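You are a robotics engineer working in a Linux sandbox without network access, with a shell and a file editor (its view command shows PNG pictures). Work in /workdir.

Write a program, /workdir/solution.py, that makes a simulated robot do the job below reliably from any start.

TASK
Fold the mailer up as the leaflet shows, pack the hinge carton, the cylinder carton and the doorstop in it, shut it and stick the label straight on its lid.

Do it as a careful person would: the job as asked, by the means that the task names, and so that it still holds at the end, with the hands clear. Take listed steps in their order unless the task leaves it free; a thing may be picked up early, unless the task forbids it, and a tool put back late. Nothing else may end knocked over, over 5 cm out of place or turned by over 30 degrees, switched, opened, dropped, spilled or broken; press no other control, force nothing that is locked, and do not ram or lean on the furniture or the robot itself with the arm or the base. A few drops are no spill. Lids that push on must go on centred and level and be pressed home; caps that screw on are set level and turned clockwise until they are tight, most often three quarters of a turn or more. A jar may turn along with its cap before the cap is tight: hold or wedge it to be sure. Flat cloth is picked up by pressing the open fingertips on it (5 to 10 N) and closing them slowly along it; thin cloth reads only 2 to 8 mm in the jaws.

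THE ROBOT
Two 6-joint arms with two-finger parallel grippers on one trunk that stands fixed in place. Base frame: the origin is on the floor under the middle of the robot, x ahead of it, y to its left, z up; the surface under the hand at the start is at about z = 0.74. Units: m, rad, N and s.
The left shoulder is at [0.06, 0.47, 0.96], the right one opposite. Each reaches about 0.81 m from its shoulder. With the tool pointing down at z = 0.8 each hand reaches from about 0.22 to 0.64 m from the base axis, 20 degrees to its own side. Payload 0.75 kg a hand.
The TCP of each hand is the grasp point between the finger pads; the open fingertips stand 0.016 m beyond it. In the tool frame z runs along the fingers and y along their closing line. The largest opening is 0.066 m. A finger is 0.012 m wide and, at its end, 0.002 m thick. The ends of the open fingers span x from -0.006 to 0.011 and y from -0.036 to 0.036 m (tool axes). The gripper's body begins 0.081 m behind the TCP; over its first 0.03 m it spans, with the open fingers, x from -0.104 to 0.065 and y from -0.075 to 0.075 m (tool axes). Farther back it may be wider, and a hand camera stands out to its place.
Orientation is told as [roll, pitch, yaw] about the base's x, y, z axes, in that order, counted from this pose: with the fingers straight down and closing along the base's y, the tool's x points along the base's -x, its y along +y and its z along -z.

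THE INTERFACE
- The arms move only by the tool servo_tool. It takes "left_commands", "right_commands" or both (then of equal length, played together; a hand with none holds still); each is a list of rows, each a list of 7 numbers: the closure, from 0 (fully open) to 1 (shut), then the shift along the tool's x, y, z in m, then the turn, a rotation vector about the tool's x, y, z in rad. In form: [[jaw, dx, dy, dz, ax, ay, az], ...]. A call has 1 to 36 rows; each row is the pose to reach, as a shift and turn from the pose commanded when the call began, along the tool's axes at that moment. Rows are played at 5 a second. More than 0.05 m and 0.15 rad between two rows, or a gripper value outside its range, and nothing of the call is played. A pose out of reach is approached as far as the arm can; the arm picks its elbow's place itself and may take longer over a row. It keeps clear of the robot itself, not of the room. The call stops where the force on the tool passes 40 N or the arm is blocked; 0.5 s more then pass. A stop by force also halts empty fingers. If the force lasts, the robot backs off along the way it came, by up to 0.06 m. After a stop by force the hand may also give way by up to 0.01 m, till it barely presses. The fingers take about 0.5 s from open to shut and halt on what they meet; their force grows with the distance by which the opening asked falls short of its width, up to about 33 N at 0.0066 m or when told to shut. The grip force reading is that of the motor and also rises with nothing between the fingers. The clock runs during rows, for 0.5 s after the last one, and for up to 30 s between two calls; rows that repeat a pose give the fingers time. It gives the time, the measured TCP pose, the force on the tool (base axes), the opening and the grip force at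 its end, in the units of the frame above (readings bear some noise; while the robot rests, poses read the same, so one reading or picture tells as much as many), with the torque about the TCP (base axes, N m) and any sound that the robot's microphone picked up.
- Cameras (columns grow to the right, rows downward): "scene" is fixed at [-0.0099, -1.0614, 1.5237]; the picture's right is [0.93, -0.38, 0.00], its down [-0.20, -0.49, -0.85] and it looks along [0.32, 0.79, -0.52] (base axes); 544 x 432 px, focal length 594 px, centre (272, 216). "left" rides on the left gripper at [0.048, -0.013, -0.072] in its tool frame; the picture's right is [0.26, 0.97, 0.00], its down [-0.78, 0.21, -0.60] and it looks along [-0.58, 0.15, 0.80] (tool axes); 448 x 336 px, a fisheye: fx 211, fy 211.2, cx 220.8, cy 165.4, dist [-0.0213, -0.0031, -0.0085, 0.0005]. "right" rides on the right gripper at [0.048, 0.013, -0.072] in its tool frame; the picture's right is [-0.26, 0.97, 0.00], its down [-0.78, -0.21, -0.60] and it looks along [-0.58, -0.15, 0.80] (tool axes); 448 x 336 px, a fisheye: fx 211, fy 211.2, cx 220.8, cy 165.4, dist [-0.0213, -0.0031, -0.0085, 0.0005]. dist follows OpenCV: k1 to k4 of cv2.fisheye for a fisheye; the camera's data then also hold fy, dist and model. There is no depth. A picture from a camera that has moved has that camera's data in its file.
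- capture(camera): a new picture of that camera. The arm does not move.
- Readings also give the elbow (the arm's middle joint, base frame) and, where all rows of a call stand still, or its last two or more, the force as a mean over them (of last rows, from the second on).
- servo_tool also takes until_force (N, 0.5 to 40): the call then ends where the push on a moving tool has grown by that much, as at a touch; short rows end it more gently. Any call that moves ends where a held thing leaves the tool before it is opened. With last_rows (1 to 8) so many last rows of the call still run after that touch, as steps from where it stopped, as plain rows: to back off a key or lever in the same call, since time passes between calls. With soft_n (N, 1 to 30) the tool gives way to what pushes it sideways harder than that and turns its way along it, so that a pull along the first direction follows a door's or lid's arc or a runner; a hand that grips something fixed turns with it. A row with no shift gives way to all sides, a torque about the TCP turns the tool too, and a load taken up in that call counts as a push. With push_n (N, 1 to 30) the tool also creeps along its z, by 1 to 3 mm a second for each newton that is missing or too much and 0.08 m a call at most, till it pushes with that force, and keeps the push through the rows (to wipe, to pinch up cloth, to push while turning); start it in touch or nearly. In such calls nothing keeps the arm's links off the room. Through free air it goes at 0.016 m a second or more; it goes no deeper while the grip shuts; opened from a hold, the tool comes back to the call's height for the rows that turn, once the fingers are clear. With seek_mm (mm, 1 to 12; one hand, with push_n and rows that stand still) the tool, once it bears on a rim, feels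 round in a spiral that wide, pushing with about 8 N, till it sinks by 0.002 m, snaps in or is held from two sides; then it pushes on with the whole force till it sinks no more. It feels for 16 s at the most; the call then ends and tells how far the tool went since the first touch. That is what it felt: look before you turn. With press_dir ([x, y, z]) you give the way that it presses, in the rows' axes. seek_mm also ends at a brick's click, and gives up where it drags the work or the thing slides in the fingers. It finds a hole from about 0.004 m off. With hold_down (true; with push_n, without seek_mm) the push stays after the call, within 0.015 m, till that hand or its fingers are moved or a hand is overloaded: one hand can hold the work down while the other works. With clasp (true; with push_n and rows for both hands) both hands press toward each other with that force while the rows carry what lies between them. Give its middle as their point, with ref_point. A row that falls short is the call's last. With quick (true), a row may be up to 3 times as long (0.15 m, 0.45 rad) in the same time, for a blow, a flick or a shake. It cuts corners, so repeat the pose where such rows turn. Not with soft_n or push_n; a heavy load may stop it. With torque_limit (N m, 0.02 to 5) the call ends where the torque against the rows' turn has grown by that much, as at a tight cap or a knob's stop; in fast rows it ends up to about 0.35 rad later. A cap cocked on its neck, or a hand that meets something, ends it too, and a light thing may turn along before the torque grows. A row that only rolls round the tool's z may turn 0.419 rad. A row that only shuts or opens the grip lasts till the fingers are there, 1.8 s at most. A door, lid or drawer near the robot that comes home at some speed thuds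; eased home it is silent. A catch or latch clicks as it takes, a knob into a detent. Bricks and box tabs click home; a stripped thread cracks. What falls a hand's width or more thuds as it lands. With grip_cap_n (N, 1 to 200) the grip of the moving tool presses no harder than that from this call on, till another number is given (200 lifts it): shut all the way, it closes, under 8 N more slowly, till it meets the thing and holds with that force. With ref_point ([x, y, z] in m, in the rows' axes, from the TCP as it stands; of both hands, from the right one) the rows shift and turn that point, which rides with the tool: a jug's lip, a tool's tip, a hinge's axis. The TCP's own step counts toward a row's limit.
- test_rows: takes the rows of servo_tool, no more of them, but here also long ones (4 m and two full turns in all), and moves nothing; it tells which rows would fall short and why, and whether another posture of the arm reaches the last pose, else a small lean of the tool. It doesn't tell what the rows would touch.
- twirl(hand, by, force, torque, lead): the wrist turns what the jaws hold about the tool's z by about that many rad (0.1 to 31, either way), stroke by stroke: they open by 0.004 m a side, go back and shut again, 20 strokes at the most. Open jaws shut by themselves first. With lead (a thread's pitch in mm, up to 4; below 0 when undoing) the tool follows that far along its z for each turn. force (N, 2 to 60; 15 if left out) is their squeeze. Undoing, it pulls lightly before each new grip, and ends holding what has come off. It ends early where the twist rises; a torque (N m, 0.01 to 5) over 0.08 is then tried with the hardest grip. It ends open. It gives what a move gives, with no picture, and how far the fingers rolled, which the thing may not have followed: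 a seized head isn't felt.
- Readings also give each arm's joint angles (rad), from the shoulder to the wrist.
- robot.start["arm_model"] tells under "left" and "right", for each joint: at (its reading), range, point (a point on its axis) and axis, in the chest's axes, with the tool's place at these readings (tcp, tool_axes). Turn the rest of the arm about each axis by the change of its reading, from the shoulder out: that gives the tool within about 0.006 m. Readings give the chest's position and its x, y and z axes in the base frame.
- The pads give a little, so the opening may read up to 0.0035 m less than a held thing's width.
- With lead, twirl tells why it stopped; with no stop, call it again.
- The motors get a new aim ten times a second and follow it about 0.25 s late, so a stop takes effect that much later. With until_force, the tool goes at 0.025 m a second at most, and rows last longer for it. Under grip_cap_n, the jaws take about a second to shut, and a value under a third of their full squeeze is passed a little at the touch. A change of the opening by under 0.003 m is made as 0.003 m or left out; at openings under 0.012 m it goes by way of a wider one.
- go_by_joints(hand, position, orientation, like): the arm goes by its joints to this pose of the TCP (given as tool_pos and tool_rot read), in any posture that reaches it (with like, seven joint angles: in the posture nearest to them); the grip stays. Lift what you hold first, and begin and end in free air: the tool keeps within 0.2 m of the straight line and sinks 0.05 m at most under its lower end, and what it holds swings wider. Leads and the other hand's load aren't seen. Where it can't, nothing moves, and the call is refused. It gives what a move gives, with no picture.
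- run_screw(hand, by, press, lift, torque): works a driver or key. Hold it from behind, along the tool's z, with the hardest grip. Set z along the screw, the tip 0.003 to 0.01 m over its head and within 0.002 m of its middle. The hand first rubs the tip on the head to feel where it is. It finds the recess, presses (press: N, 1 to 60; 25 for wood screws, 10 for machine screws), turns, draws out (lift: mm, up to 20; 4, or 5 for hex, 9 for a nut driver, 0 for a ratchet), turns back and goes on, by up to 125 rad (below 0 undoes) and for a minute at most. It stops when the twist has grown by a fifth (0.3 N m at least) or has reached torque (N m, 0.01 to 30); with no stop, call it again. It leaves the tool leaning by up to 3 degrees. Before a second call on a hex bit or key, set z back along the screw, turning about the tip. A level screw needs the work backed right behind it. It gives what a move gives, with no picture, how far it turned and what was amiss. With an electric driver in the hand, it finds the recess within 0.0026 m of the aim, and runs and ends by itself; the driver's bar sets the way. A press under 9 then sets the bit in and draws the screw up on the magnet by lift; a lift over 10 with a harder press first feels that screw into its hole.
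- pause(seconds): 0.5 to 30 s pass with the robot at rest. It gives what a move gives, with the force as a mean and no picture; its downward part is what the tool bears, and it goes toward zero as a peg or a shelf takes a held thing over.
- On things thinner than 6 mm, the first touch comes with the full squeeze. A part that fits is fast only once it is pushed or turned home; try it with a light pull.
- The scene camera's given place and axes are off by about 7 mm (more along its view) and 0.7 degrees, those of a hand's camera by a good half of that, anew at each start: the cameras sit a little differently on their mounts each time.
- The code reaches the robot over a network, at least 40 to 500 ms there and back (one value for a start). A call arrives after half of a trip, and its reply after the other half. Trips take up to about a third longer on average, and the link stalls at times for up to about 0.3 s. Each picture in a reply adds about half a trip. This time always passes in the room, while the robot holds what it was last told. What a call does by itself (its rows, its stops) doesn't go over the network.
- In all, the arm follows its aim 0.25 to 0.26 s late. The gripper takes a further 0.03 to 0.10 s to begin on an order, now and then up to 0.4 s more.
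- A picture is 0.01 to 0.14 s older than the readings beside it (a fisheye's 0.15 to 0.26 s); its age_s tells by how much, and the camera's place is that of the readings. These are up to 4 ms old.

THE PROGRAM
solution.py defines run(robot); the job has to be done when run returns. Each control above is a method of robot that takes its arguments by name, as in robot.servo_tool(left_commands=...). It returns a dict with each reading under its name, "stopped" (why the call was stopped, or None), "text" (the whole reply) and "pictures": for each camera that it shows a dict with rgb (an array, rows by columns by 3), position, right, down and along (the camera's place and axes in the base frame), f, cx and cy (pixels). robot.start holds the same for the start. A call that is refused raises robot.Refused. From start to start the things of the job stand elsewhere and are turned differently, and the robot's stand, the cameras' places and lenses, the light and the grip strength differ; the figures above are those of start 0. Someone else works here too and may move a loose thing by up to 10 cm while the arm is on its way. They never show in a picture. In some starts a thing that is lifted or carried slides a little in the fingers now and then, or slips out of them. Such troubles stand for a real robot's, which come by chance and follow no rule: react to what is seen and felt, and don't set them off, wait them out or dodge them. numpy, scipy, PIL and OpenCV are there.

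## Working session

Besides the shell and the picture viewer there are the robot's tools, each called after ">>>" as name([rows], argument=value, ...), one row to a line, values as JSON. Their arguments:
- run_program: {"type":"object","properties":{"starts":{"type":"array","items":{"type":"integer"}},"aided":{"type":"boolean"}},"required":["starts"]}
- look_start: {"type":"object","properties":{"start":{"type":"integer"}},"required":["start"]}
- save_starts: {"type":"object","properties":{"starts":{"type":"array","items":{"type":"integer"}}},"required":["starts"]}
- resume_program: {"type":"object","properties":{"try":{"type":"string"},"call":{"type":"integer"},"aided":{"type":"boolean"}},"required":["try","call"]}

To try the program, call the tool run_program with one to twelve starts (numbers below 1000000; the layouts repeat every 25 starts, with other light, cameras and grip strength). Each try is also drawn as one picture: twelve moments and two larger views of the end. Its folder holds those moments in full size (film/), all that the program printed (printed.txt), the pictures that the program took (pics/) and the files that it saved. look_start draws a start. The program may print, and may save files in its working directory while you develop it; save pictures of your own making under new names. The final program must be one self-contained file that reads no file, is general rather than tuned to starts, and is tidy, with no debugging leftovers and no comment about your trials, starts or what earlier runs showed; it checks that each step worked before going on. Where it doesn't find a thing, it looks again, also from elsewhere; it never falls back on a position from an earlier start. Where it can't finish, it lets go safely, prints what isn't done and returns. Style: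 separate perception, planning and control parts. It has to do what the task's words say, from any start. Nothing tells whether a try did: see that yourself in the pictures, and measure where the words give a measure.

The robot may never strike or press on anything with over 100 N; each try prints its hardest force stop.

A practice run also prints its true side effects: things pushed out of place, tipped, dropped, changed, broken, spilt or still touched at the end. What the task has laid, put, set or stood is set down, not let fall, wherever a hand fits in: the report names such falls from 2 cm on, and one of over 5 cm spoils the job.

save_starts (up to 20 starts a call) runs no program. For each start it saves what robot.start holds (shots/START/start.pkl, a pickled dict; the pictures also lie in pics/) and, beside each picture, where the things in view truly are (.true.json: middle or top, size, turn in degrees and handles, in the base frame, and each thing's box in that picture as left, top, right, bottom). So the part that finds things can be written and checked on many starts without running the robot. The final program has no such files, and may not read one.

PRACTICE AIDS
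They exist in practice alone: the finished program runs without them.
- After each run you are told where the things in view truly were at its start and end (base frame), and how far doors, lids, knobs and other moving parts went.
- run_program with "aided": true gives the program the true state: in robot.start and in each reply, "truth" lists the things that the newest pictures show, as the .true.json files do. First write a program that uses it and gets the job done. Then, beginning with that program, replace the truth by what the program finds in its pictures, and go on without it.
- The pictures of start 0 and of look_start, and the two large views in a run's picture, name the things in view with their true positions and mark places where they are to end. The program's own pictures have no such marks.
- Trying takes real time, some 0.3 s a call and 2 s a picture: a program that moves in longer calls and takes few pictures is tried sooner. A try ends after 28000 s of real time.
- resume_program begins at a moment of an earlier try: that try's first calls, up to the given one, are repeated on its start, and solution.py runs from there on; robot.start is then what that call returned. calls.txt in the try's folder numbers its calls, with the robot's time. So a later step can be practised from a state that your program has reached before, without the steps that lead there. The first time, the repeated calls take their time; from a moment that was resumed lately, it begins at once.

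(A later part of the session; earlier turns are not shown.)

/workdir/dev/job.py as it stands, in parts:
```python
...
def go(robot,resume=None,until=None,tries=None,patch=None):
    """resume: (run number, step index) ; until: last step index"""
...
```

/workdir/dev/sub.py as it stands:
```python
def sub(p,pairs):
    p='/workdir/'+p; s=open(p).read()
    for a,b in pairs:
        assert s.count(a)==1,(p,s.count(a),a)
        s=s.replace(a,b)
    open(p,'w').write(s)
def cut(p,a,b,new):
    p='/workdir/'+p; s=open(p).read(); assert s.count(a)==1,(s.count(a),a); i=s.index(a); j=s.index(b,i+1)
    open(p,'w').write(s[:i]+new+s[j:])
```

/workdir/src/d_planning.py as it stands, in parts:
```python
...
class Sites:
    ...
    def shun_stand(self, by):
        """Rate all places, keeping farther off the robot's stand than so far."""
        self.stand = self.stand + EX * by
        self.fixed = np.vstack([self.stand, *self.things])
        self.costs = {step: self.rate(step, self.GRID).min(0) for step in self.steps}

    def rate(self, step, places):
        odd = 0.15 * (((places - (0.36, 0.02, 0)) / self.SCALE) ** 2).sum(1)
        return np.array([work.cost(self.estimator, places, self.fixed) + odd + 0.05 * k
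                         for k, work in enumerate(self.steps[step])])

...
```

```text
truly, parts that move: mailer front wall turns from 90 (shut) to 0 (open) degrees: 0 at the start, 0 to 89.7 on the way, 89.4 at the end; mailer left front ear turns from 90 (shut) to 0 (open) degrees: -0 at the start, -27.2 to 161.2 on the way, 89.5 at the end; mailer left inner wall turns from 90 (shut) to 0 (open) degrees: 0 at the start, 0 to 108.3 on the way, 97.3 at the end; mailer left wall top turns from 90 (shut) to 0 (open) degrees: 0 at the start, -0.2 to 99.2 on the way, 82 at the end; mailer back wall turns from 90 (shut) to 0 (open) degrees: -0 at the start, -0 to 91.1 on the way, 90.7 at the end; mailer right outer wall turns from 90 (shut) to 0 (open) degrees: 0 at the start, 0 to 90.4 on the way, 89.6 at the end; mailer right front ear turns from 90 (shut) to 0 (open) degrees: -0 at the start, -2.6 to 167.4 on the way, 89.5 at the end; mailer left outer wall turns from 90 (shut) to 0 (open) degrees: 0 at the start, 0 to 90.4 on the way, 89.6 at the end
The mailer is folded, packed, shut and labelled.

start 304: the program ran to its end; ended at 1224 s after 570 calls; force stops 0; side effects: none; picture: runs/096_start304/film.png
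truly, at the start (base frame, m): mailer middle [0.256, 0.05, 0.741], turned -95.0 degrees; hinge carton middle [0.383, 0.405, 0.749], turned 63.0 degrees; mailer inside top [0.26, 0.049, 0.743], turned -95.0 degrees; cylinder carton middle [0.521, 0.228, 0.75], turned -122.0 degrees; doorstop middle [0.266, 0.376, 0.75], turned -164.0 degrees; label middle [0.436, -0.343, 0.815], turned -59.0 degrees; mailer left inner wall middle [0.274, 0.253, 0.741], turned to 0.0 degrees (shut 90.0, open 0.0); mailer left wall top middle [0.271, 0.219, 0.741], turned to 0.0 degrees (shut 90.0, open 0.0); mailer left back ear middle [0.359, 0.169, 0.741], turned to 0.0 degrees (shut 90.0, open 0.0); mailer left outer wall middle [0.268, 0.184, 0.741], turned to 0.0 degrees (shut 90.0, open 0.0); mailer left lid wing middle [0.451, 0.149, 0.741], turned to 0.0 degrees (shut 90.0, open 0.0); mailer left front ear middle [0.176, 0.185, 0.741], turned to -0.0 degrees (shut 90.0, open 0.0); mailer back wall middle [0.349, 0.042, 0.741], turned to -0.0 degrees (shut 90.0, open 0.0); mailer right back ear middle [0.337, -0.085, 0.741], turned to 0.0 degrees (shut 90.0, open 0.0); mailer right outer wall middle [0.245, -0.085, 0.741], turned to 0.0 degrees (shut 90.0, open 0.0); mailer right wall top middle [0.242, -0.119, 0.741], turned to 0.0 degrees (shut 90.0, open 0.0)
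truly, at the end (base frame, m): mailer inside top [0.376, 0.017, 0.743], turned -91.0 degrees; label middle [0.372, -0.007, 0.804], turned -91.0 degrees; label feeder middle [0.472, -0.321, 0.777], turned -59.0 degrees; mailer left wall top middle [0.374, 0.117, 0.805], turned to 81.9 degrees (shut 90.0, open 0.0); mailer left outer wall middle [0.374, 0.12, 0.773], turned to 89.6 degrees (shut 90.0, open 0.0); mailer right wall top middle [0.37, -0.083, 0.805], turned to 80.9 degrees (shut 90.0, open 0.0); mailer left lid wing middle [0.375, 0.109, 0.779], turned to 89.1 degrees (shut 90.0, open 0.0); mailer right outer wall middle [0.37, -0.087, 0.773], turned to 89.6 degrees (shut 90.0, open 0.0); mailer right inner wall middle [0.37, -0.079, 0.775], turned to 98.3 degrees (shut 90.0, open 0.0); mailer right lid wing middle [0.371, -0.075, 0.779], turned to 89.1 degrees (shut 90.0, open 0.0); mailer lid middle [0.373, 0.017, 0.802], turned to 91.5 degrees (shut 90.0, open 0.0); mailer front wall middle [0.31, 0.018, 0.773], turned to 89.4 degrees (shut 90.0, open 0.0); mailer back wall middle [0.433, 0.016, 0.773], turned to 90.7 degrees (shut 90.0, open 0.0); mailer tuck flap middle [0.313, 0.018, 0.772], turned to 88.1 degrees (shut 90.0, open 0.0)
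truly, parts that move: mailer left inner wall turns from 90 (shut) to 0 (open) degrees: 0 at the start, 0 to 106.5 on the way, 97.4 at the end; mailer left wall top turns from 90 (shut) to 0 (open) degrees: 0 at the start, -0.2 to 99.4 on the way, 81.9 at the end; mailer left back ear turns from 90 (shut) to 0 (open) degrees: 0 at the start, -29.2 to 164.6 on the way, 89.6 at the end; mailer left outer wall turns from 90 (shut) to 0 (open) degrees: 0 at the start, -0.2 to 90.4 on the way, 89.6 at the end; mailer left lid wing turns from 90 (shut) to 0 (open) degrees: 0 at the start, -1 to 168.5 on the way, 89.1 at the end; mailer left front ear turns from 90 (shut) to 0 (open) degrees: -0 at the start, -27 to 166.9 on the way, 89.5 at the end; mailer back wall turns from 90 (shut) to 0 (open) degrees: -0 at the start, -0 to 91.1 on the way, 90.7 at the end; mailer right back ear turns from 90 (shut) to 0 (open) degrees: 0 at the start, -1.4 to 167 on the way, 89.6 at the end
The mailer is folded, packed, shut and labelled.

start 305: the program ran to its end; ended at 1135 s after 560 calls; force stops 0; side effects: none; picture: runs/096_start305/film.png
truly, at the start (base frame, m): mailer middle [0.33, -0.024, 0.741], turned -59.0 degrees; hinge carton middle [0.484, 0.244, 0.749], turned 89.0 degrees; mailer inside top [0.334, -0.022, 0.743], turned -59.0 degrees; cylinder carton middle [0.383, 0.34, 0.75], turned -76.0 degrees; doorstop middle [0.282, 0.378, 0.75], turned -31.0 degrees; label middle [0.49, -0.283, 0.815], turned -117.0 degrees; mailer left lid wing middle [0.429, 0.171, 0.741], turned to 0.0 degrees (shut 90.0, open 0.0); mailer front wall middle [0.251, -0.072, 0.741], turned to 0.0 degrees (shut 90.0, open 0.0); mailer left back ear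 middle [0.342, 0.132, 0.741], turned to 0.0 degrees (shut 90.0, open 0.0); mailer right front ear middle [0.318, -0.181, 0.741], turned to -0.0 degrees (shut 90.0, open 0.0); mailer left front ear middle [0.186, 0.037, 0.741], turned to -0.0 degrees (shut 90.0, open 0.0); mailer right outer wall middle [0.4, -0.139, 0.741], turned to 0.0 degrees (shut 90.0, open 0.0); mailer back wall middle [0.41, 0.024, 0.741], turned to 0.0 degrees (shut 90.0, open 0.0); mailer left outer wall middle [0.26, 0.091, 0.741], turned to 0.0 degrees (shut 90.0, open 0.0); mailer tuck flap middle [0.563, 0.117, 0.741], turned to 0.0 degrees (shut 90.0, open 0.0); mailer lid middle [0.488, 0.072, 0.741], turned to 0.0 degrees (shut 90.0, open 0.0)
truly, at the end (base frame, m): mailer inside top [0.383, -0.008, 0.743], turned -90.0 degrees; label middle [0.381, -0.026, 0.804], turned -90.0 degrees; label feeder middle [0.528, -0.303, 0.777], turned -117.0 degrees; mailer right wall top middle [0.379, -0.108, 0.805], turned to 79.8 degrees (shut 90.0, open 0.0); mailer left wall top middle [0.38, 0.092, 0.805], turned to 81.5 degrees (shut 90.0, open 0.0); mailer right outer wall middle [0.379, -0.112, 0.773], turned to 89.6 degrees (shut 90.0, open 0.0); mailer right inner wall middle [0.379, -0.105, 0.775], turned to 99.5 degrees (shut 90.0, open 0.0); mailer right lid wing middle [0.38, -0.101, 0.779], turned to 89.1 degrees (shut 90.0, open 0.0); mailer left outer wall middle [0.38, 0.095, 0.773], turned to 89.6 degrees (shut 90.0, open 0.0); mailer left lid wing middle [0.381, 0.084, 0.779], turned to 89.1 degrees (shut 90.0, open 0.0); mailer lid middle [0.38, -0.008, 0.802], turned to 91.5 degrees (shut 90.0, open 0.0); mailer front wall middle [0.318, -0.008, 0.773], turned to 89.3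 degrees (shut 90.0, open 0.0); mailer tuck flap middle [0.321, -0.008, 0.772], turned to 88.1 degrees (shut 90.0, open 0.0); mailer back wall middle [0.44, -0.009, 0.773], turned to 90.7 degrees (shut 90.0, open 0.0)
truly, parts that move: mailer left lid wing turns from 90 (shut) to 0 (open) degrees: 0 at the start, 0 to 167.2 on the way, 89.1 at the end; mailer front wall turns from 90 (shut) to 0 (open) degrees: 0 at the start, -0.3 to 89.5 on the way, 89.3 at the end; mailer left back ear turns from 90 (shut) to 0 (open) degrees: 0 at the start, -27.2 to 161.5 on the way, 89.6 at the end; mailer right front ear turns from 90 (shut) to 0 (open) degrees: -0 at the start, -2.9 to 171.3 on the way, 89.6 at the end; mailer left front ear turns from 90 (shut) to 0 (open) degrees: -0 at the start, -27.3 to 162.2 on the way, 89.5 at the end; mailer right outer wall turns from 90 (shut) to 0 (open) degrees: 0 at the start, -0.6 to 90.4 on the way, 89.6 at the end; mailer back wall turns from 90 (shut) to 0 (open) degrees: 0 at the start, 0 to 91.2 on the way, 90.7 at the end; mailer left outer wall turns from 90 (shut) to 0 (open) degrees: 0 at the start, -0.1 to 90.4 on the way, 89.6 at the end
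Setback: stopped in row 2 (left hand): the held thing left the tool; the commanded pose is now the measured one.
The mailer is folded, packed, shut and labelled.

start 306: the program did not end by itself; ended at 33 s after 21 calls; force stops 0; side effects: none; picture: runs/096_start306/film.png
truly, at the start (base frame, m): mailer middle [0.306, -0.089, 0.741], turned -110.0 degrees; hinge carton middle [0.505, 0.33, 0.749], turned -80.0 degrees; mailer inside top [0.31, -0.09, 0.743], turned -110.0 degrees; cylinder carton middle [0.301, 0.348, 0.75], turned -98.0 degrees; doorstop middle [0.426, 0.204, 0.75], turned 111.0 degrees; label middle [0.387, -0.49, 0.815], turned -97.0 degrees; mailer back wall middle [0.394, -0.12, 0.741], turned to -0.0 degrees (shut 90.0, open 0.0); mailer front wall middle [0.219, -0.058, 0.741], turned to 0.0 degrees (shut 90.0, open 0.0); mailer right outer wall middle [0.26, -0.216, 0.741], turned to 0.0 degrees (shut 90.0, open 0.0); mailer right back ear middle [0.349, -0.24, 0.741], turned to 0.0 degrees (shut 90.0, open 0.0); mailer left inner wall middle [0.375, 0.104, 0.741], turned to 0.0 degrees (shut 90.0, open 0.0); mailer left outer wall middle [0.351, 0.038, 0.741], turned to 0.0 degrees (shut 90.0, open 0.0); mailer left back ear middle [0.435, 0.0, 0.741], turned to 0.0 degrees (shut 90.0, open 0.0); mailer left wall top middle [0.363, 0.071, 0.741], turned to 0.0 degrees (shut 90.0, open 0.0); mailer lid middle [0.48, -0.151, 0.741], turned to -0.0 degrees (shut 90.0, open 0.0); mailer left front ear middle [0.262, 0.062, 0.741], turned to -0.0 degrees (shut 90.0, open 0.0)
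truly, at the end (base frame, m): mailer middle [0.306, -0.089, 0.741], turned -110.0 degrees; hinge carton middle [0.505, 0.33, 0.749], turned -80.0 degrees; mailer inside top [0.31, -0.09, 0.743], turned -110.0 degrees; cylinder carton middle [0.301, 0.348, 0.75], turned -98.0 degrees; doorstop middle [0.426, 0.204, 0.75], turned 111.0 degrees; label middle [0.387, -0.49, 0.815], turned -97.0 degrees; mailer right outer wall middle [0.26, -0.216, 0.741], turned to 0.0 degrees (shut 90.0, open 0.0); mailer left front ear middle [0.262, 0.062, 0.741], turned to -0.0 degrees (shut 90.0, open 0.0); mailer right wall top middle [0.249, -0.249, 0.741], turned to 0.0 degrees (shut 90.0, open 0.0); mailer left wall top middle [0.363, 0.071, 0.741], turned to 0.0 degrees (shut 90.0, open 0.0); mailer right front ear middle [0.177, -0.178, 0.741], turned to -0.0 degrees (shut 90.0, open 0.0); mailer left inner wall middle [0.375, 0.104, 0.741], turned to 0.0 degrees (shut 90.0, open 0.0); mailer left outer wall middle [0.351, 0.038, 0.741], turned to 0.0 degrees (shut 90.0, open 0.0); mailer right inner wall middle [0.237, -0.281, 0.741], turned to 0.0 degrees (shut 90.0, open 0.0); mailer right back ear middle [0.349, -0.24, 0.741], turned to 0.0 degrees (shut 90.0, open 0.0); mailer front wall middle [0.219, -0.058, 0.741], turned to 0.0 degrees (shut 90.0, open 0.0)
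truly, parts that move: mailer back wall turns from 90 (shut) to 0 (open) degrees: -0 at the start, -0 to -0 on the way, -0 at the end; mailer front wall turns from 90 (shut) to 0 (open) degrees: 0 at the start, 0 to 0 on the way, 0 at the end; mailer right outer wall turns from 90 (shut) to 0 (open) degrees: 0 at the start, 0 to 0 on the way, 0 at the end; mailer right back ear turns from 90 (shut) to 0 (open) degrees: 0 at the start, 0 to 0 on the way, 0 at the end; mailer left inner wall turns from 90 (shut) to 0 (open) degrees: 0 at the start, 0 to 0 on the way, 0 at the end; mailer left outer wall turns from 90 (shut) to 0 (open) degrees: 0 at the start, 0 to 0 on the way, 0 at the end; mailer left back ear turns from 90 (shut) to 0 (open) degrees: 0 at the start, 0 to 0 on the way, 0 at the end; mailer left wall top turns from 90 (shut) to 0 (open) degrees: 0 at the start, 0 to 0 on the way, 0 at the end

start 308: the program ran to its end; ended at 1024 s after 560 calls; force stops 0; side effects: none; picture: runs/096_start308/film.png
truly, at the start (base frame, m): mailer middle [0.308, -0.003, 0.741], turned -87.0 degrees; hinge carton middle [0.416, 0.224, 0.749], turned 153.0 degrees; mailer inside top [0.312, -0.003, 0.743], turned -87.0 degrees; cylinder carton middle [0.604, 0.229, 0.75], turned -5.0 degrees; doorstop middle [0.34, 0.371, 0.75], turned 152.0 degrees; label middle [0.541, -0.412, 0.815], turned -123.0 degrees; mailer right back ear middle [0.406, -0.126, 0.741], turned to 0.0 degrees (shut 90.0, open 0.0); mailer right outer wall middle [0.315, -0.138, 0.741], turned to 0.0 degrees (shut 90.0, open 0.0); mailer right wall top middle [0.316, -0.173, 0.741], turned to 0.0 degrees (shut 90.0, open 0.0); mailer right inner wall middle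 [0.318, -0.207, 0.741], turned to 0.0 degrees (shut 90.0, open 0.0); mailer right lid wing middle [0.499, -0.109, 0.741], turned to 0.0 degrees (shut 90.0, open 0.0); mailer left inner wall middle [0.297, 0.201, 0.741], turned to 0.0 degrees (shut 90.0, open 0.0); mailer left back ear middle [0.393, 0.129, 0.741], turned to 0.0 degrees (shut 90.0, open 0.0); mailer left wall top middle [0.299, 0.166, 0.741], turned to 0.0 degrees (shut 90.0, open 0.0); mailer back wall middle [0.401, 0.001, 0.741], turned to -0.0 degrees (shut 90.0, open 0.0); mailer left outer wall middle [0.301, 0.131, 0.741], turned to 0.0 degrees (shut 90.0, open 0.0)
truly, at the end (base frame, m): mailer inside top [0.382, -0.009, 0.743], turned -90.0 degrees; label middle [0.378, -0.024, 0.804], turned -91.0 degrees; mailer right wall top middle [0.378, -0.109, 0.805], turned to 80.8 degrees (shut 90.0, open 0.0); label feeder middle [0.577, -0.435, 0.777], turned -123.0 degrees; mailer left wall top middle [0.379, 0.092, 0.805], turned to 81.3 degrees (shut 90.0, open 0.0); mailer right outer wall middle [0.378, -0.112, 0.773], turned to 89.6 degrees (shut 90.0, open 0.0); mailer right inner wall middle [0.378, -0.105, 0.775], turned to 98.5 degrees (shut 90.0, open 0.0); mailer right lid wing middle [0.378, -0.101, 0.779], turned to 89.1 degrees (shut 90.0, open 0.0); mailer left outer wall middle [0.379, 0.095, 0.773], turned to 89.6 degrees (shut 90.0, open 0.0); mailer left inner wall middle [0.379, 0.088, 0.775], turned to 97.9 degrees (shut 90.0, open 0.0); mailer left lid wing middle [0.38, 0.084, 0.779], turned to 89.1 degrees (shut 90.0, open 0.0); mailer lid middle [0.379, -0.009, 0.802], turned to 91.5 degrees (shut 90.0, open 0.0); mailer back wall middle [0.44, -0.009, 0.773], turned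 to 90.7 degrees (shut 90.0, open 0.0); mailer front wall middle [0.317, -0.008, 0.773], turned to 89.3 degrees (shut 90.0, open 0.0); mailer tuck flap middle [0.32, -0.008, 0.772], turned to 88.1 degrees (shut 90.0, open 0.0)
truly, parts that move: mailer right back ear turns from 90 (shut) to 0 (open) degrees: 0 at the start, -1.4 to 167.4 on the way, 89.6 at the end; mailer right outer wall turns from 90 (shut) to 0 (open) degrees: 0 at the start, 0 to 90.4 on the way, 89.6 at the end; mailer right wall top turns from 90 (shut) to 0 (open) degrees: 0 at the start, -0.1 to 99.4 on the way, 80.8 at the end; mailer right inner wall turns from 90 (shut) to 0 (open) degrees: 0 at the start, 0 to 107.8 on the way, 98.5 at the end; mailer right lid wing turns from 90 (shut) to 0 (open) degrees: 0 at the start, 0 to 172 on the way, 89.1 at the end; mailer left inner wall turns from 90 (shut) to 0 (open) degrees: 0 at the start, -0.3 to 109.9 on the way, 97.9 at the end; mailer left back ear turns from 90 (shut) to 0 (open) degrees: 0 at the start, -27.9 to 164 on the way, 89.6 at the end; mailer left wall top turns from 90 (shut) to 0 (open) degrees: 0 at the start, -0.5 to 99.2 on the way, 81.3 at the end
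Setback: stopped in row 3 (left hand): the held thing left the tool; the commanded pose is now the measured one.
The mailer is folded, packed, shut and labelled.

start 309: the program ran to its end; ended at 1053 s after 509 calls; force stops 0; side effects: none; picture: runs/096_start309/film.png
truly, at the start (base frame, m): mailer middle [0.326, -0.015, 0.741], turned -95.0 degrees; hinge carton middle [0.356, 0.308, 0.749], turned -58.0 degrees; mailer inside top [0.33, -0.016, 0.743], turned -95.0 degrees; cylinder carton middle [0.521, 0.358, 0.75], turned -33.0 degrees; doorstop middle [0.578, 0.247, 0.75], turned -162.0 degrees; label middle [0.619, -0.258, 0.815], turned -78.0 degrees; mailer front wall middle [0.234, -0.007, 0.741], turned to 0.0 degrees (shut 90.0, open 0.0); mailer left inner wall middle [0.345, 0.188, 0.741], turned to 0.0 degrees (shut 90.0, open 0.0); mailer right outer wall middle [0.314, -0.15, 0.741], turned to 0.0 degrees (shut 90.0, open 0.0); mailer right front ear middle [0.223, -0.134, 0.741], turned to -0.0 degrees (shut 90.0, open 0.0); mailer back wall middle [0.419, -0.024, 0.741], turned to -0.0 degrees (shut 90.0, open 0.0); mailer right wall top middle [0.311, -0.185, 0.741], turned to 0.0 degrees (shut 90.0, open 0.0); mailer left front ear middle [0.247, 0.12, 0.741], turned to -0.0 degrees (shut 90.0, open 0.0); mailer left outer wall middle [0.339, 0.119, 0.741], turned to 0.0 degrees (shut 90.0, open 0.0); mailer left wall top middle [0.342, 0.154, 0.741], turned to 0.0 degrees (shut 90.0, open 0.0); mailer right back ear middle [0.406, -0.151, 0.741], turned to 0.0 degrees (shut 90.0, open 0.0)
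truly, at the end (base frame, m): mailer inside top [0.37, -0.001, 0.743], turned -91.0 degrees; label middle [0.365, -0.023, 0.804], turned -91.0 degrees; mailer right wall top middle [0.365, -0.101, 0.805], turned to 81.6 degrees (shut 90.0, open 0.0); mailer left wall top middle [0.367, 0.099, 0.805], turned to 81.5 degrees (shut 90.0, open 0.0); mailer right outer wall middle [0.365, -0.105, 0.773], turned to 89.6 degrees (shut 90.0, open 0.0); mailer right inner wall middle [0.365, -0.098, 0.774], turned to 97.7 degrees (shut 90.0, open 0.0); mailer right lid wing middle [0.365, -0.094, 0.779], turned to 89.1 degrees (shut 90.0, open 0.0); mailer left outer wall middle [0.367, 0.102, 0.773], turned to 89.6 degrees (shut 90.0, open 0.0); mailer left inner wall middle [0.367, 0.095, 0.774], turned to 97.8 degrees (shut 90.0, open 0.0); mailer left lid wing middle [0.368, 0.091, 0.779], turned to 89.1 degrees (shut 90.0, open 0.0); label feeder middle [0.661, -0.249, 0.777], turned -78.0 degrees; mailer lid middle [0.367, -0.001, 0.802], turned to 91.5 degrees (shut 90.0, open 0.0); mailer back wall middle [0.427, -0.002, 0.773], turned to 90.7 degrees (shut 90.0, open 0.0); mailer tuck flap middle [0.307, 0.0, 0.772], turned to 88.1 degrees (shut 90.0, open 0.0); mailer front wall middle [0.304, 0.0, 0.773], turned to 89.3 degrees (shut 90.0, open 0.0)
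truly, parts that move: mailer front wall turns from 90 (shut) to 0 (open) degrees: 0 at the start, -0.1 to 89.4 on the way, 89.3 at the end; mailer left inner wall turns from 90 (shut) to 0 (open) degrees: 0 at the start, 0 to 100.8 on the way, 97.8 at the end; mailer right outer wall turns from 90 (shut) to 0 (open) degrees: 0 at the start, 0 to 90.4 on the way, 89.6 at the end; mailer right front ear turns from 90 (shut) to 0 (open) degrees: -0 at the start, -2.8 to 165.9 on the way, 89.5 at the end; mailer back wall turns from 90 (shut) to 0 (open) degrees: -0 at the start, -0.1 to 91.1 on the way, 90.7 at the end; mailer right wall top turns from 90 (shut) to 0 (open) degrees: 0 at the start, -0.2 to 99.3 on the way, 81.6 at the end; mailer left front ear turns from 90 (shut) to 0 (open) degrees: -0 at the start, -26.3 to 159.4 on the way, 89.5 at the end; mailer left outer wall turns from 90 (shut) to 0 (open) degrees: 0 at the start, -0.1 to 90.4 on the way, 89.6 at the end
The mailer is folded, packed, shut and labelled.

start 313: the program ran to its end; ended at 1044 s after 538 calls; force stops 0; side effects: none; picture: runs/096_start313/film.png
truly, at the start (base frame, m): mailer middle [0.354, -0.002, 0.741], turned -91.0 degrees; hinge carton middle [0.306, 0.349, 0.749], turned 152.0 degrees; mailer inside top [0.358, -0.002, 0.743], turned -91.0 degrees; cylinder carton middle [0.436, 0.292, 0.75], turned -53.0 degrees; doorstop middle [0.587, 0.301, 0.75], turned -29.0 degrees; label middle [0.53, -0.295, 0.815], turned -102.0 degrees; mailer right outer wall middle [0.352, -0.137, 0.741], turned to 0.0 degrees (shut 90.0, open 0.0); mailer front wall middle [0.261, 0.0, 0.741], turned to 0.0 degrees (shut 90.0, open 0.0); mailer back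 wall middle [0.447, -0.003, 0.741], turned to -0.0 degrees (shut 90.0, open 0.0); mailer right front ear middle [0.26, -0.127, 0.741], turned to -0.0 degrees (shut 90.0, open 0.0); mailer right back ear middle [0.443, -0.131, 0.741], turned to 0.0 degrees (shut 90.0, open 0.0); mailer right wall top middle [0.351, -0.171, 0.741], turned to 0.0 degrees (shut 90.0, open 0.0); mailer right inner wall middle [0.35, -0.206, 0.741], turned to 0.0 degrees (shut 90.0, open 0.0); mailer left outer wall middle [0.357, 0.133, 0.741], turned to 0.0 degrees (shut 90.0, open 0.0); mailer left front ear middle [0.265, 0.128, 0.741], turned to -0.0 degrees (shut 90.0, open 0.0); mailer lid middle [0.539, -0.005, 0.741], turned to -0.0 degrees (shut 90.0, open 0.0)
truly, at the end (base frame, m): mailer inside top [0.374, -0.008, 0.743], turned -90.0 degrees; label middle [0.37, -0.024, 0.804], turned -90.0 degrees; label feeder middle [0.572, -0.304, 0.777], turned -102.0 degrees; mailer right wall top middle [0.37, -0.108, 0.805], turned to 81.1 degrees (shut 90.0, open 0.0); mailer left wall top middle [0.37, 0.092, 0.805], turned to 81.8 degrees (shut 90.0, open 0.0); mailer right outer wall middle [0.37, -0.111, 0.773], turned to 89.6 degrees (shut 90.0, open 0.0); mailer right inner wall middle [0.37, -0.104, 0.775], turned to 98.2 degrees (shut 90.0, open 0.0); mailer right lid wing middle [0.37, -0.1, 0.779], turned to 89.1 degrees (shut 90.0, open 0.0); mailer left outer wall middle [0.37, 0.096, 0.773], turned to 89.6 degrees (shut 90.0, open 0.0); mailer left inner wall middle [0.37, 0.089, 0.774], turned to 97.5 degrees (shut 90.0, open 0.0); mailer left lid wing middle [0.371, 0.085, 0.779], turned to 89.1 degrees (shut 90.0, open 0.0); mailer lid middle [0.371, -0.008,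 0.802], turned to 91.5 degrees (shut 90.0, open 0.0); mailer back wall middle [0.431, -0.008, 0.773], turned to 90.7 degrees (shut 90.0, open 0.0); mailer front wall middle [0.308, -0.008, 0.773], turned to 89.3 degrees (shut 90.0, open 0.0); mailer tuck flap middle [0.311, -0.008, 0.772], turned to 88.1 degrees (shut 90.0, open 0.0)
truly, parts that move: mailer right outer wall turns from 90 (shut) to 0 (open) degrees: 0 at the start, 0 to 90.4 on the way, 89.6 at the end; mailer front wall turns from 90 (shut) to 0 (open) degrees: 0 at the start, 0 to 89.6 on the way, 89.3 at the end; mailer back wall turns from 90 (shut) to 0 (open) degrees: -0 at the start, -0 to 91.1 on the way, 90.7 at the end; mailer right front ear turns from 90 (shut) to 0 (open) degrees: -0 at the start, -2.8 to 166.9 on the way, 89.5 at the end; mailer right back ear turns from 90 (shut) to 0 (open) degrees: 0 at the start, -0.9 to 166 on the way, 89.5 at the end; mailer right wall top turns from 90 (shut) to 0 (open) degrees: 0 at the start, -0.3 to 99.2 on the way, 81.1 at the end; mailer right inner wall turns from 90 (shut) to 0 (open) degrees: 0 at the start, 0 to 110.1 on the way, 98.2 at the end; mailer left outer wall turns from 90 (shut) to 0 (open) degrees: 0 at the start, 0 to 90.4 on the way, 89.6 at the end
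The mailer is folded, packed, shut and labelled.

start 315: the program ran to its end; ended at 998 s after 527 calls; force stops 0; side effects: none; picture: runs/096_start315/film.png
truly, at the start (base frame, m): mailer middle [0.267, -0.03, 0.741], turned -96.0 degrees; hinge carton middle [0.314, 0.376, 0.749], turned 32.0 degrees; mailer inside top [0.271, -0.03, 0.743], turned -96.0 degrees; cylinder carton middle [0.429, 0.177, 0.75], turned -73.0 degrees; doorstop middle [0.57, 0.198, 0.75], turned -153.0 degrees; label middle [0.388, -0.433, 0.815], turned -81.0 degrees; mailer right back ear middle [0.346, -0.166, 0.741], turned to 0.0 degrees (shut 90.0, open 0.0); mailer back wall middle [0.36, -0.039, 0.741], turned to -0.0 degrees (shut 90.0, open 0.0); mailer right outer wall middle [0.254, -0.164, 0.741], turned to 0.0 degrees (shut 90.0, open 0.0); mailer right lid wing middle [0.44, -0.163, 0.741], turned to 0.0 degrees (shut 90.0, open 0.0); mailer lid middle [0.451, -0.048, 0.741], turned to -0.0 degrees (shut 90.0, open 0.0); mailer right wall top middle [0.25, -0.199, 0.741], turned to 0.0 degrees (shut 90.0, open 0.0); mailer left wall top middle [0.285, 0.139, 0.741], turned to 0.0 degrees (shut 90.0, open 0.0); mailer left inner wall middle [0.288, 0.174, 0.741], turned to 0.0 degrees (shut 90.0, open 0.0); mailer left outer wall middle [0.281, 0.105, 0.741], turned to 0.0 degrees (shut 90.0, open 0.0); mailer right inner wall middle [0.246, -0.233, 0.741], turned to 0.0 degrees (shut 90.0, open 0.0)
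truly, at the end (base frame, m): mailer inside top [0.382, 0.001, 0.743], turned -90.0 degrees; label middle [0.379, -0.013, 0.804], turned -90.0 degrees; label feeder middle [0.431, -0.426, 0.777], turned -81.0 degrees; mailer left wall top middle [0.377, 0.101, 0.805], turned to 81.5 degrees (shut 90.0, open 0.0); mailer right wall top middle [0.378, -0.099, 0.805], turned to 79.7 degrees (shut 90.0, open 0.0); mailer left outer wall middle [0.377, 0.105, 0.773], turned to 89.6 degrees (shut 90.0, open 0.0); mailer right outer wall middle [0.378, -0.102, 0.773], turned to 89.6 degrees (shut 90.0, open 0.0); mailer left lid wing middle [0.378, 0.093, 0.779], turned to 89.1 degrees (shut 90.0, open 0.0); mailer right inner wall middle [0.378, -0.095, 0.775], turned to 99.5 degrees (shut 90.0, open 0.0); mailer right lid wing middle [0.379, -0.091, 0.779], turned to 89.1 degrees (shut 90.0, open 0.0); mailer lid middle [0.378, 0.001, 0.802], turned to 91.3 degrees (shut 90.0, open 0.0); mailer front wall middle [0.316, 0.001, 0.773], turned to 89.3 degrees (shut 90.0, open 0.0); mailer tuck flap middle [0.319, 0.001, 0.772], turned to 88.2 degrees (shut 90.0, open 0.0); mailer back wall middle [0.439, 0.001, 0.773], turned to 90.9 degrees (shut 90.0, open 0.0)
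truly, parts that move: mailer right back ear turns from 90 (shut) to 0 (open) degrees: 0 at the start, -2.7 to 167.3 on the way, 89.6 at the end; mailer back wall turns from 90 (shut) to 0 (open) degrees: -0 at the start, -0 to 91.2 on the way, 90.9 at the end; mailer right outer wall turns from 90 (shut) to 0 (open) degrees: 0 at the start, -0.2 to 90.4 on the way, 89.6 at the end; mailer right lid wing turns from 90 (shut) to 0 (open) degrees: 0 at the start, 0 to 167.9 on the way, 89.1 at the end; mailer lid turns from 90 (shut) to 0 (open) degrees: -0 at the start, -1.9 to 91.4 on the way, 91.3 at the end; mailer right wall top turns from 90 (shut) to 0 (open) degrees: 0 at the start, -0.2 to 99.4 on the way, 79.7 at the end; mailer left wall top turns from 90 (shut) to 0 (open) degrees: 0 at the start, -0.2 to 99.4 on the way, 81.5 at the end; mailer left inner wall turns from 90 (shut) to 0 (open) degrees: 0 at the start, 0 to 109.7 on the way, 97.8 at the end
The mailer is folded, packed, shut and labelled.

start 318: the program ran to its end; ended at 959 s after 520 calls; force stops 0; side effects: none; picture: runs/096_start318/film.png
truly, at the start (base frame, m): mailer middle [0.291, 0.097, 0.741], turned -66.0 degrees; hinge carton middle [0.313, 0.505, 0.749], turned -148.0 degrees; mailer inside top [0.295, 0.099, 0.743], turned -66.0 degrees; cylinder carton middle [0.512, 0.463, 0.75], turned 2.0 degrees; doorstop middle [0.424, 0.41, 0.75], turned 66.0 degrees; label middle [0.481, -0.308, 0.815], turned -86.0 degrees; mailer right outer wall middle [0.345, -0.026, 0.741], turned to 0.0 degrees (shut 90.0, open 0.0); mailer front wall middle [0.206, 0.06, 0.741], turned to 0.0 degrees (shut 90.0, open 0.0); mailer right front ear middle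 [0.258, -0.056, 0.741], turned to -0.0 degrees (shut 90.0, open 0.0); mailer right wall top middle [0.359, -0.058, 0.741], turned to 0.0 degrees (shut 90.0, open 0.0); mailer back wall middle [0.376, 0.135, 0.741], turned to -0.0 degrees (shut 90.0, open 0.0); mailer right back ear middle [0.426, 0.017, 0.741], turned to 0.0 degrees (shut 90.0, open 0.0); mailer right inner wall middle [0.373, -0.09, 0.741], turned to 0.0 degrees (shut 90.0, open 0.0); mailer left back ear middle [0.324, 0.251, 0.741], turned to 0.0 degrees (shut 90.0, open 0.0); mailer left lid wing middle [0.414, 0.277, 0.741], turned to 0.0 degrees (shut 90.0, open 0.0); mailer left outer wall middle [0.237, 0.221, 0.741], turned to 0.0 degrees (shut 90.0, open 0.0)
truly, at the end (base frame, m): mailer inside top [0.381, -0.001, 0.743], turned -91.0 degrees; label middle [0.373, -0.016, 0.804], turned -92.0 degrees; label feeder middle [0.524, -0.305, 0.777], turned -86.0 degrees; mailer left wall top middle [0.379, 0.099, 0.805], turned to 81.5 degrees (shut 90.0, open 0.0); mailer right wall top middle [0.375, -0.101, 0.805], turned to 80.4 degrees (shut 90.0, open 0.0); mailer left outer wall middle [0.379, 0.103, 0.773], turned to 89.6 degrees (shut 90.0, open 0.0); mailer right outer wall middle [0.375, -0.104, 0.773], turned to 89.6 degrees (shut 90.0, open 0.0); mailer left inner wall middle [0.379, 0.096, 0.774], turned to 97.7 degrees (shut 90.0, open 0.0); mailer left lid wing middle [0.379, 0.092, 0.779], turned to 89.1 degrees (shut 90.0, open 0.0); mailer right inner wall middle [0.375, -0.097, 0.775], turned to 98.9 degrees (shut 90.0, open 0.0); mailer right lid wing middle [0.376, -0.093, 0.779], turned to 89.1 degrees (shut 90.0, open 0.0); mailer lid middle [0.378, -0.001, 0.802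], turned to 91.5 degrees (shut 90.0, open 0.0); mailer front wall middle [0.315, 0.001, 0.773], turned to 89.3 degrees (shut 90.0, open 0.0); mailer tuck flap middle [0.318, 0.0, 0.772], turned to 88.1 degrees (shut 90.0, open 0.0); mailer back wall middle [0.438, -0.002, 0.773], turned to 90.7 degrees (shut 90.0, open 0.0); leaflet middle [0.709, 0.082, 0.873], turned -86.0 degrees
truly, parts that move: mailer right outer wall turns from 90 (shut) to 0 (open) degrees: 0 at the start, 0 to 90.4 on the way, 89.6 at the end; mailer front wall turns from 90 (shut) to 0 (open) degrees: 0 at the start, 0 to 90.6 on the way, 89.3 at the end; mailer right front ear turns from 90 (shut) to 0 (open) degrees: -0 at the start, -2.4 to 169.7 on the way, 89.5 at the end; mailer right wall top turns from 90 (shut) to 0 (open) degrees: 0 at the start, -0.1 to 99.4 on the way, 80.4 at the end; mailer back wall turns from 90 (shut) to 0 (open) degrees: -0 at the start, -0 to 91.2 on the way, 90.7 at the end; mailer right back ear turns from 90 (shut) to 0 (open) degrees: 0 at the start, -2.3 to 165.4 on the way, 89.6 at the end; mailer right inner wall turns from 90 (shut) to 0 (open) degrees: 0 at the start, 0 to 109.7 on the way, 98.9 at the end; mailer left back ear turns from 90 (shut) to 0 (open) degrees: 0 at the start, -25 to 162.5 on the way, 89.6 at the end
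The mailer is folded, packed, shut and labelled.

start 322: the program ran to its end; ended at 1034 s after 553 calls; force stops 0; side effects: none; picture: runs/096_start322/film.png
truly, at the start (base frame, m): mailer middle [0.238, 0.012, 0.741], turned -75.0 degrees; hinge carton middle [0.394, 0.418, 0.749], turned -3.0 degrees; mailer inside top [0.242, 0.014, 0.743], turned -75.0 degrees; cylinder carton middle [0.49, 0.231, 0.75], turned 120.0 degrees; doorstop middle [0.353, 0.329, 0.75], turned -56.0 degrees; label middle [0.512, -0.277, 0.815], turned -125.0 degrees; mailer back wall middle [0.328, 0.037, 0.741], turned to -0.0 degrees (shut 90.0, open 0.0); mailer right back ear middle [0.36, -0.087, 0.741], turned to 0.0 degrees (shut 90.0, open 0.0); mailer lid middle [0.416, 0.06, 0.741], turned to -0.0 degrees (shut 90.0, open 0.0); mailer right lid wing middle [0.447, -0.051, 0.741], turned to 0.0 degrees (shut 90.0, open 0.0); mailer right outer wall middle [0.273, -0.118, 0.741], turned to 0.0 degrees (shut 90.0, open 0.0); mailer left lid wing middle [0.387, 0.172, 0.741], turned to 0.0 degrees (shut 90.0, open 0.0); mailer right wall top middle [0.282, -0.152, 0.741], turned to 0.0 degrees (shut 90.0, open 0.0); mailer tuck flap middle [0.501, 0.083, 0.741], turned to -0.0 degrees (shut 90.0, open 0.0); mailer left back ear middle [0.294, 0.159, 0.741], turned to 0.0 degrees (shut 90.0, open 0.0); mailer right inner wall middle [0.291, -0.185, 0.741], turned to 0.0 degrees (shut 90.0, open 0.0)
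truly, at the end (base frame, m): mailer inside top [0.383, 0.0, 0.743], turned -89.0 degrees; label middle [0.38, -0.02, 0.804], turned -90.0 degrees; label feeder middle [0.547, -0.302, 0.777], turned -125.0 degrees; mailer left wall top middle [0.378, 0.1, 0.805], turned to 82.2 degrees (shut 90.0, open 0.0); mailer right wall top middle [0.38, -0.101, 0.805], turned to 80.1 degrees (shut 90.0, open 0.0); mailer left outer wall middle [0.378, 0.103, 0.773], turned to 89.6 degrees (shut 90.0, open 0.0); mailer right outer wall middle [0.38, -0.104, 0.773], turned to 89.6 degrees (shut 90.0, open 0.0); mailer left inner wall middle [0.378, 0.096, 0.774], turned to 97.1 degrees (shut 90.0, open 0.0); mailer left lid wing middle [0.379, 0.092, 0.779], turned to 89.1 degrees (shut 90.0, open 0.0); mailer right inner wall middle [0.38, -0.097, 0.775], turned to 99.2 degrees (shut 90.0, open 0.0); mailer right lid wing middle [0.38, -0.093, 0.779], turned to 89.1 degrees (shut 90.0, open 0.0); mailer lid middle [0.38, 0.0, 0.802], turned to 91.5 degrees (shut 90.0, open 0.0); mailer front wall middle [0.317, -0.001, 0.773], turned to 89.4 degrees (shut 90.0, open 0.0); mailer tuck flap middle [0.32, -0.001, 0.772], turned to 88.1 degrees (shut 90.0, open 0.0); mailer back wall middle [0.44, 0.0, 0.773], turned to 90.7 degrees (shut 90.0, open 0.0)
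truly, parts that move: mailer back wall turns from 90 (shut) to 0 (open) degrees: -0 at the start, -0 to 91.1 on the way, 90.7 at the end; mailer right back ear turns from 90 (shut) to 0 (open) degrees: 0 at the start, -1.5 to 167.2 on the way, 89.6 at the end; mailer lid turns from 90 (shut) to 0 (open) degrees: -0 at the start, -1.7 to 91.5 on the way, 91.5 at the end; mailer right lid wing turns from 90 (shut) to 0 (open) degrees: 0 at the start, 0 to 166.8 on the way, 89.1 at the end; mailer right outer wall turns from 90 (shut) to 0 (open) degrees: 0 at the start, 0 to 90.4 on the way, 89.6 at the end; mailer left lid wing turns from 90 (shut) to 0 (open) degrees: 0 at the start, 0 to 165.9 on the way, 89.1 at the end; mailer right wall top turns from 90 (shut) to 0 (open) degrees: 0 at the start, -0.2 to 99.5 on the way, 80.1 at the end; mailer tuck flap turns from 90 (shut) to 0 (open) degrees: -0 at the start, -0 to 98 on the way, 88.1 at the end
The mailer is folded, packed, shut and labelled.
```

```bash
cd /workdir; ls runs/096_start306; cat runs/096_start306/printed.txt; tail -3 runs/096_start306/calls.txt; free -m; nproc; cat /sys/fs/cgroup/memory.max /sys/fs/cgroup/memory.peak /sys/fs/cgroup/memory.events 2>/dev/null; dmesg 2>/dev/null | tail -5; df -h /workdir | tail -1
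```

```text
calls.txt
film
film.png
pics
printed.txt
solution.py
19 32.2 s servo_tool
20 32.5 s capture
21 32.8 s capture
               total        used        free      shared  buff/cache   available
Mem:            3984         300        3761          13          92        3684
Swap:              0           0           0
2
/dev/vda        252G  9.7G   72G  12% /
```

View /workdir/runs/096_start302/film.png

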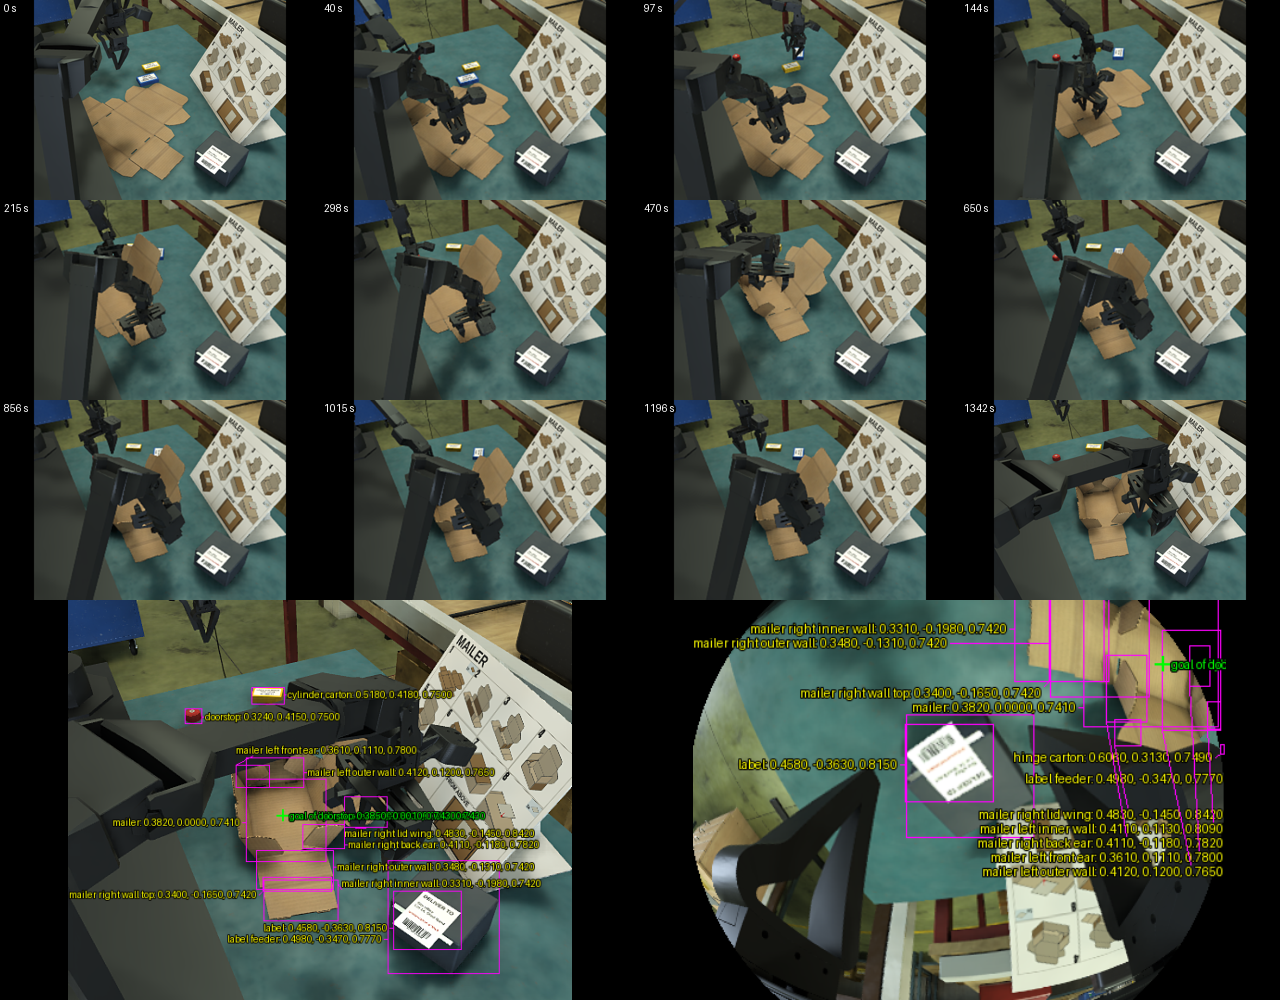

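```bash
cd /workdir && cp solution.py tmp/solution_096.py && python - <<'E'
import sys; sys.path.insert(0,'dev')
from sub import *
sub('src/d_planning.py',[("""        self.costs = {step: self.rate(step, self.GRID).min(0) for step in self.steps}
""","""        self.costs = {step: np.concatenate([self.rate(step, places).min(0) for places in np.array_split(self.GRID, 24)])
                      for step in self.steps}
""")])
E
cd /tmp; python /tmp/mem.py | tail -4; cd /workdir; cat > solution.py <<'E'
import sys; sys.path.insert(0,'/workdir/dev')
from job import *
def run(robot): go(robot,tries=2,until=7)
E
```

```text
sites: now 17 peak 71 rss 260 max 298 11.3s
course: now 17 peak 17 rss 260 max 298 0.1s
park: now 18 peak 66 rss 265 max 298 0.2s
labelgrips: now 17 peak 17 rss 265 max 298 0.4s
```

>>> run_program(starts=[302], aided=true)

```text
start 302: the program ran to its end; ended at 669 s after 276 calls; force stops 0; side effects: none; picture: runs/097_start302/film.png
truly, at the start (base frame, m): mailer middle [0.269, -0.082, 0.741], turned -65.0 degrees; hinge carton middle [0.473, 0.148, 0.749], turned 178.0 degrees; mailer inside top [0.272, -0.08, 0.743], turned -65.0 degrees; cylinder carton middle [0.525, 0.224, 0.75], turned 178.0 degrees; doorstop middle [0.324, 0.415, 0.75], turned 164.0 degrees; label middle [0.458, -0.363, 0.815], turned -69.0 degrees; mailer back wall middle [0.353, -0.043, 0.741], turned to -0.0 degrees (shut 90.0, open 0.0); mailer front wall middle [0.184, -0.121, 0.741], turned to 0.0 degrees (shut 90.0, open 0.0); mailer right outer wall middle [0.325, -0.205, 0.741], turned to 0.0 degrees (shut 90.0, open 0.0); mailer left outer wall middle [0.212, 0.041, 0.741], turned to 0.0 degrees (shut 90.0, open 0.0); mailer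 left lid wing middle [0.389, 0.1, 0.741], turned to 0.0 degrees (shut 90.0, open 0.0); mailer right back ear middle [0.405, -0.159, 0.741], turned to 0.0 degrees (shut 90.0, open 0.0); mailer left back ear middle [0.299, 0.072, 0.741], turned to 0.0 degrees (shut 90.0, open 0.0); mailer right front ear middle [0.238, -0.236, 0.741], turned to -0.0 degrees (shut 90.0, open 0.0); mailer right wall top middle [0.339, -0.236, 0.741], turned to 0.0 degrees (shut 90.0, open 0.0); mailer lid middle [0.436, -0.005, 0.741], turned to -0.0 degrees (shut 90.0, open 0.0)
truly, at the end (base frame, m): mailer middle [0.368, 0.005, 0.741], turned -92.0 degrees; hinge carton middle [0.606, 0.315, 0.749], turned -119.0 degrees; mailer inside top [0.372, 0.005, 0.743], turned -92.0 degrees; cylinder carton middle [0.517, 0.419, 0.75], turned -29.0 degrees; label middle [0.458, -0.363, 0.815], turned -69.0 degrees; mailer right lid wing middle [0.426, -0.113, 0.865], turned to 0.4 degrees (shut 90.0, open 0.0); mailer left lid wing middle [0.435, 0.118, 0.865], turned to 0.9 degrees (shut 90.0, open 0.0); mailer left wall top middle [0.372, 0.105, 0.805], turned to 81.0 degrees (shut 90.0, open 0.0); mailer right front ear middle [0.328, -0.094, 0.773], turned to 88.7 degrees (shut 90.0, open 0.0); mailer left outer wall middle [0.372, 0.108, 0.773], turned to 89.6 degrees (shut 90.0, open 0.0); mailer left inner wall middle [0.372, 0.101, 0.775], turned to 98.3 degrees (shut 90.0, open 0.0); mailer right back ear middle [0.398, -0.098, 0.772], turned to 86.4 degrees (shut 90.0, open 0.0); mailer right outer wall middle [0.362, -0.13, 0.742], turned to 0.3 degrees (shut 90.0, open 0.0); mailer right wall top middle [0.361, -0.165, 0.742], turned to -0.0 degrees (shut 90.0, open 0.0);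 mailer tuck flap middle [0.433, 0.002, 0.952], turned to 0.0 degrees (shut 90.0, open 0.0); mailer right inner wall middle [0.36, -0.199, 0.742], turned to 0.0 degrees (shut 90.0, open 0.0)
truly, parts that move: mailer back wall turns from 90 (shut) to 0 (open) degrees: -0 at the start, -0 to 89.4 on the way, 89.4 at the end; mailer front wall turns from 90 (shut) to 0 (open) degrees: 0 at the start, -0.6 to 134.1 on the way, 87.5 at the end; mailer right outer wall turns from 90 (shut) to 0 (open) degrees: 0 at the start, -0.4 to 2.1 on the way, 0.3 at the end; mailer left outer wall turns from 90 (shut) to 0 (open) degrees: 0 at the start, -0.1 to 90.4 on the way, 89.6 at the end; mailer left lid wing turns from 90 (shut) to 0 (open) degrees: 0 at the start, 0 to 0.9 on the way, 0.9 at the end; mailer right back ear turns from 90 (shut) to 0 (open) degrees: 0 at the start, -1.5 to 165.6 on the way, 86.4 at the end; mailer left back ear turns from 90 (shut) to 0 (open) degrees: 0 at the start, -27.7 to 162.8 on the way, 89.5 at the end; mailer right front ear turns from 90 (shut) to 0 (open) degrees: -0 at the start, -2.8 to 170.7 on the way, 88.7 at the end
until
```

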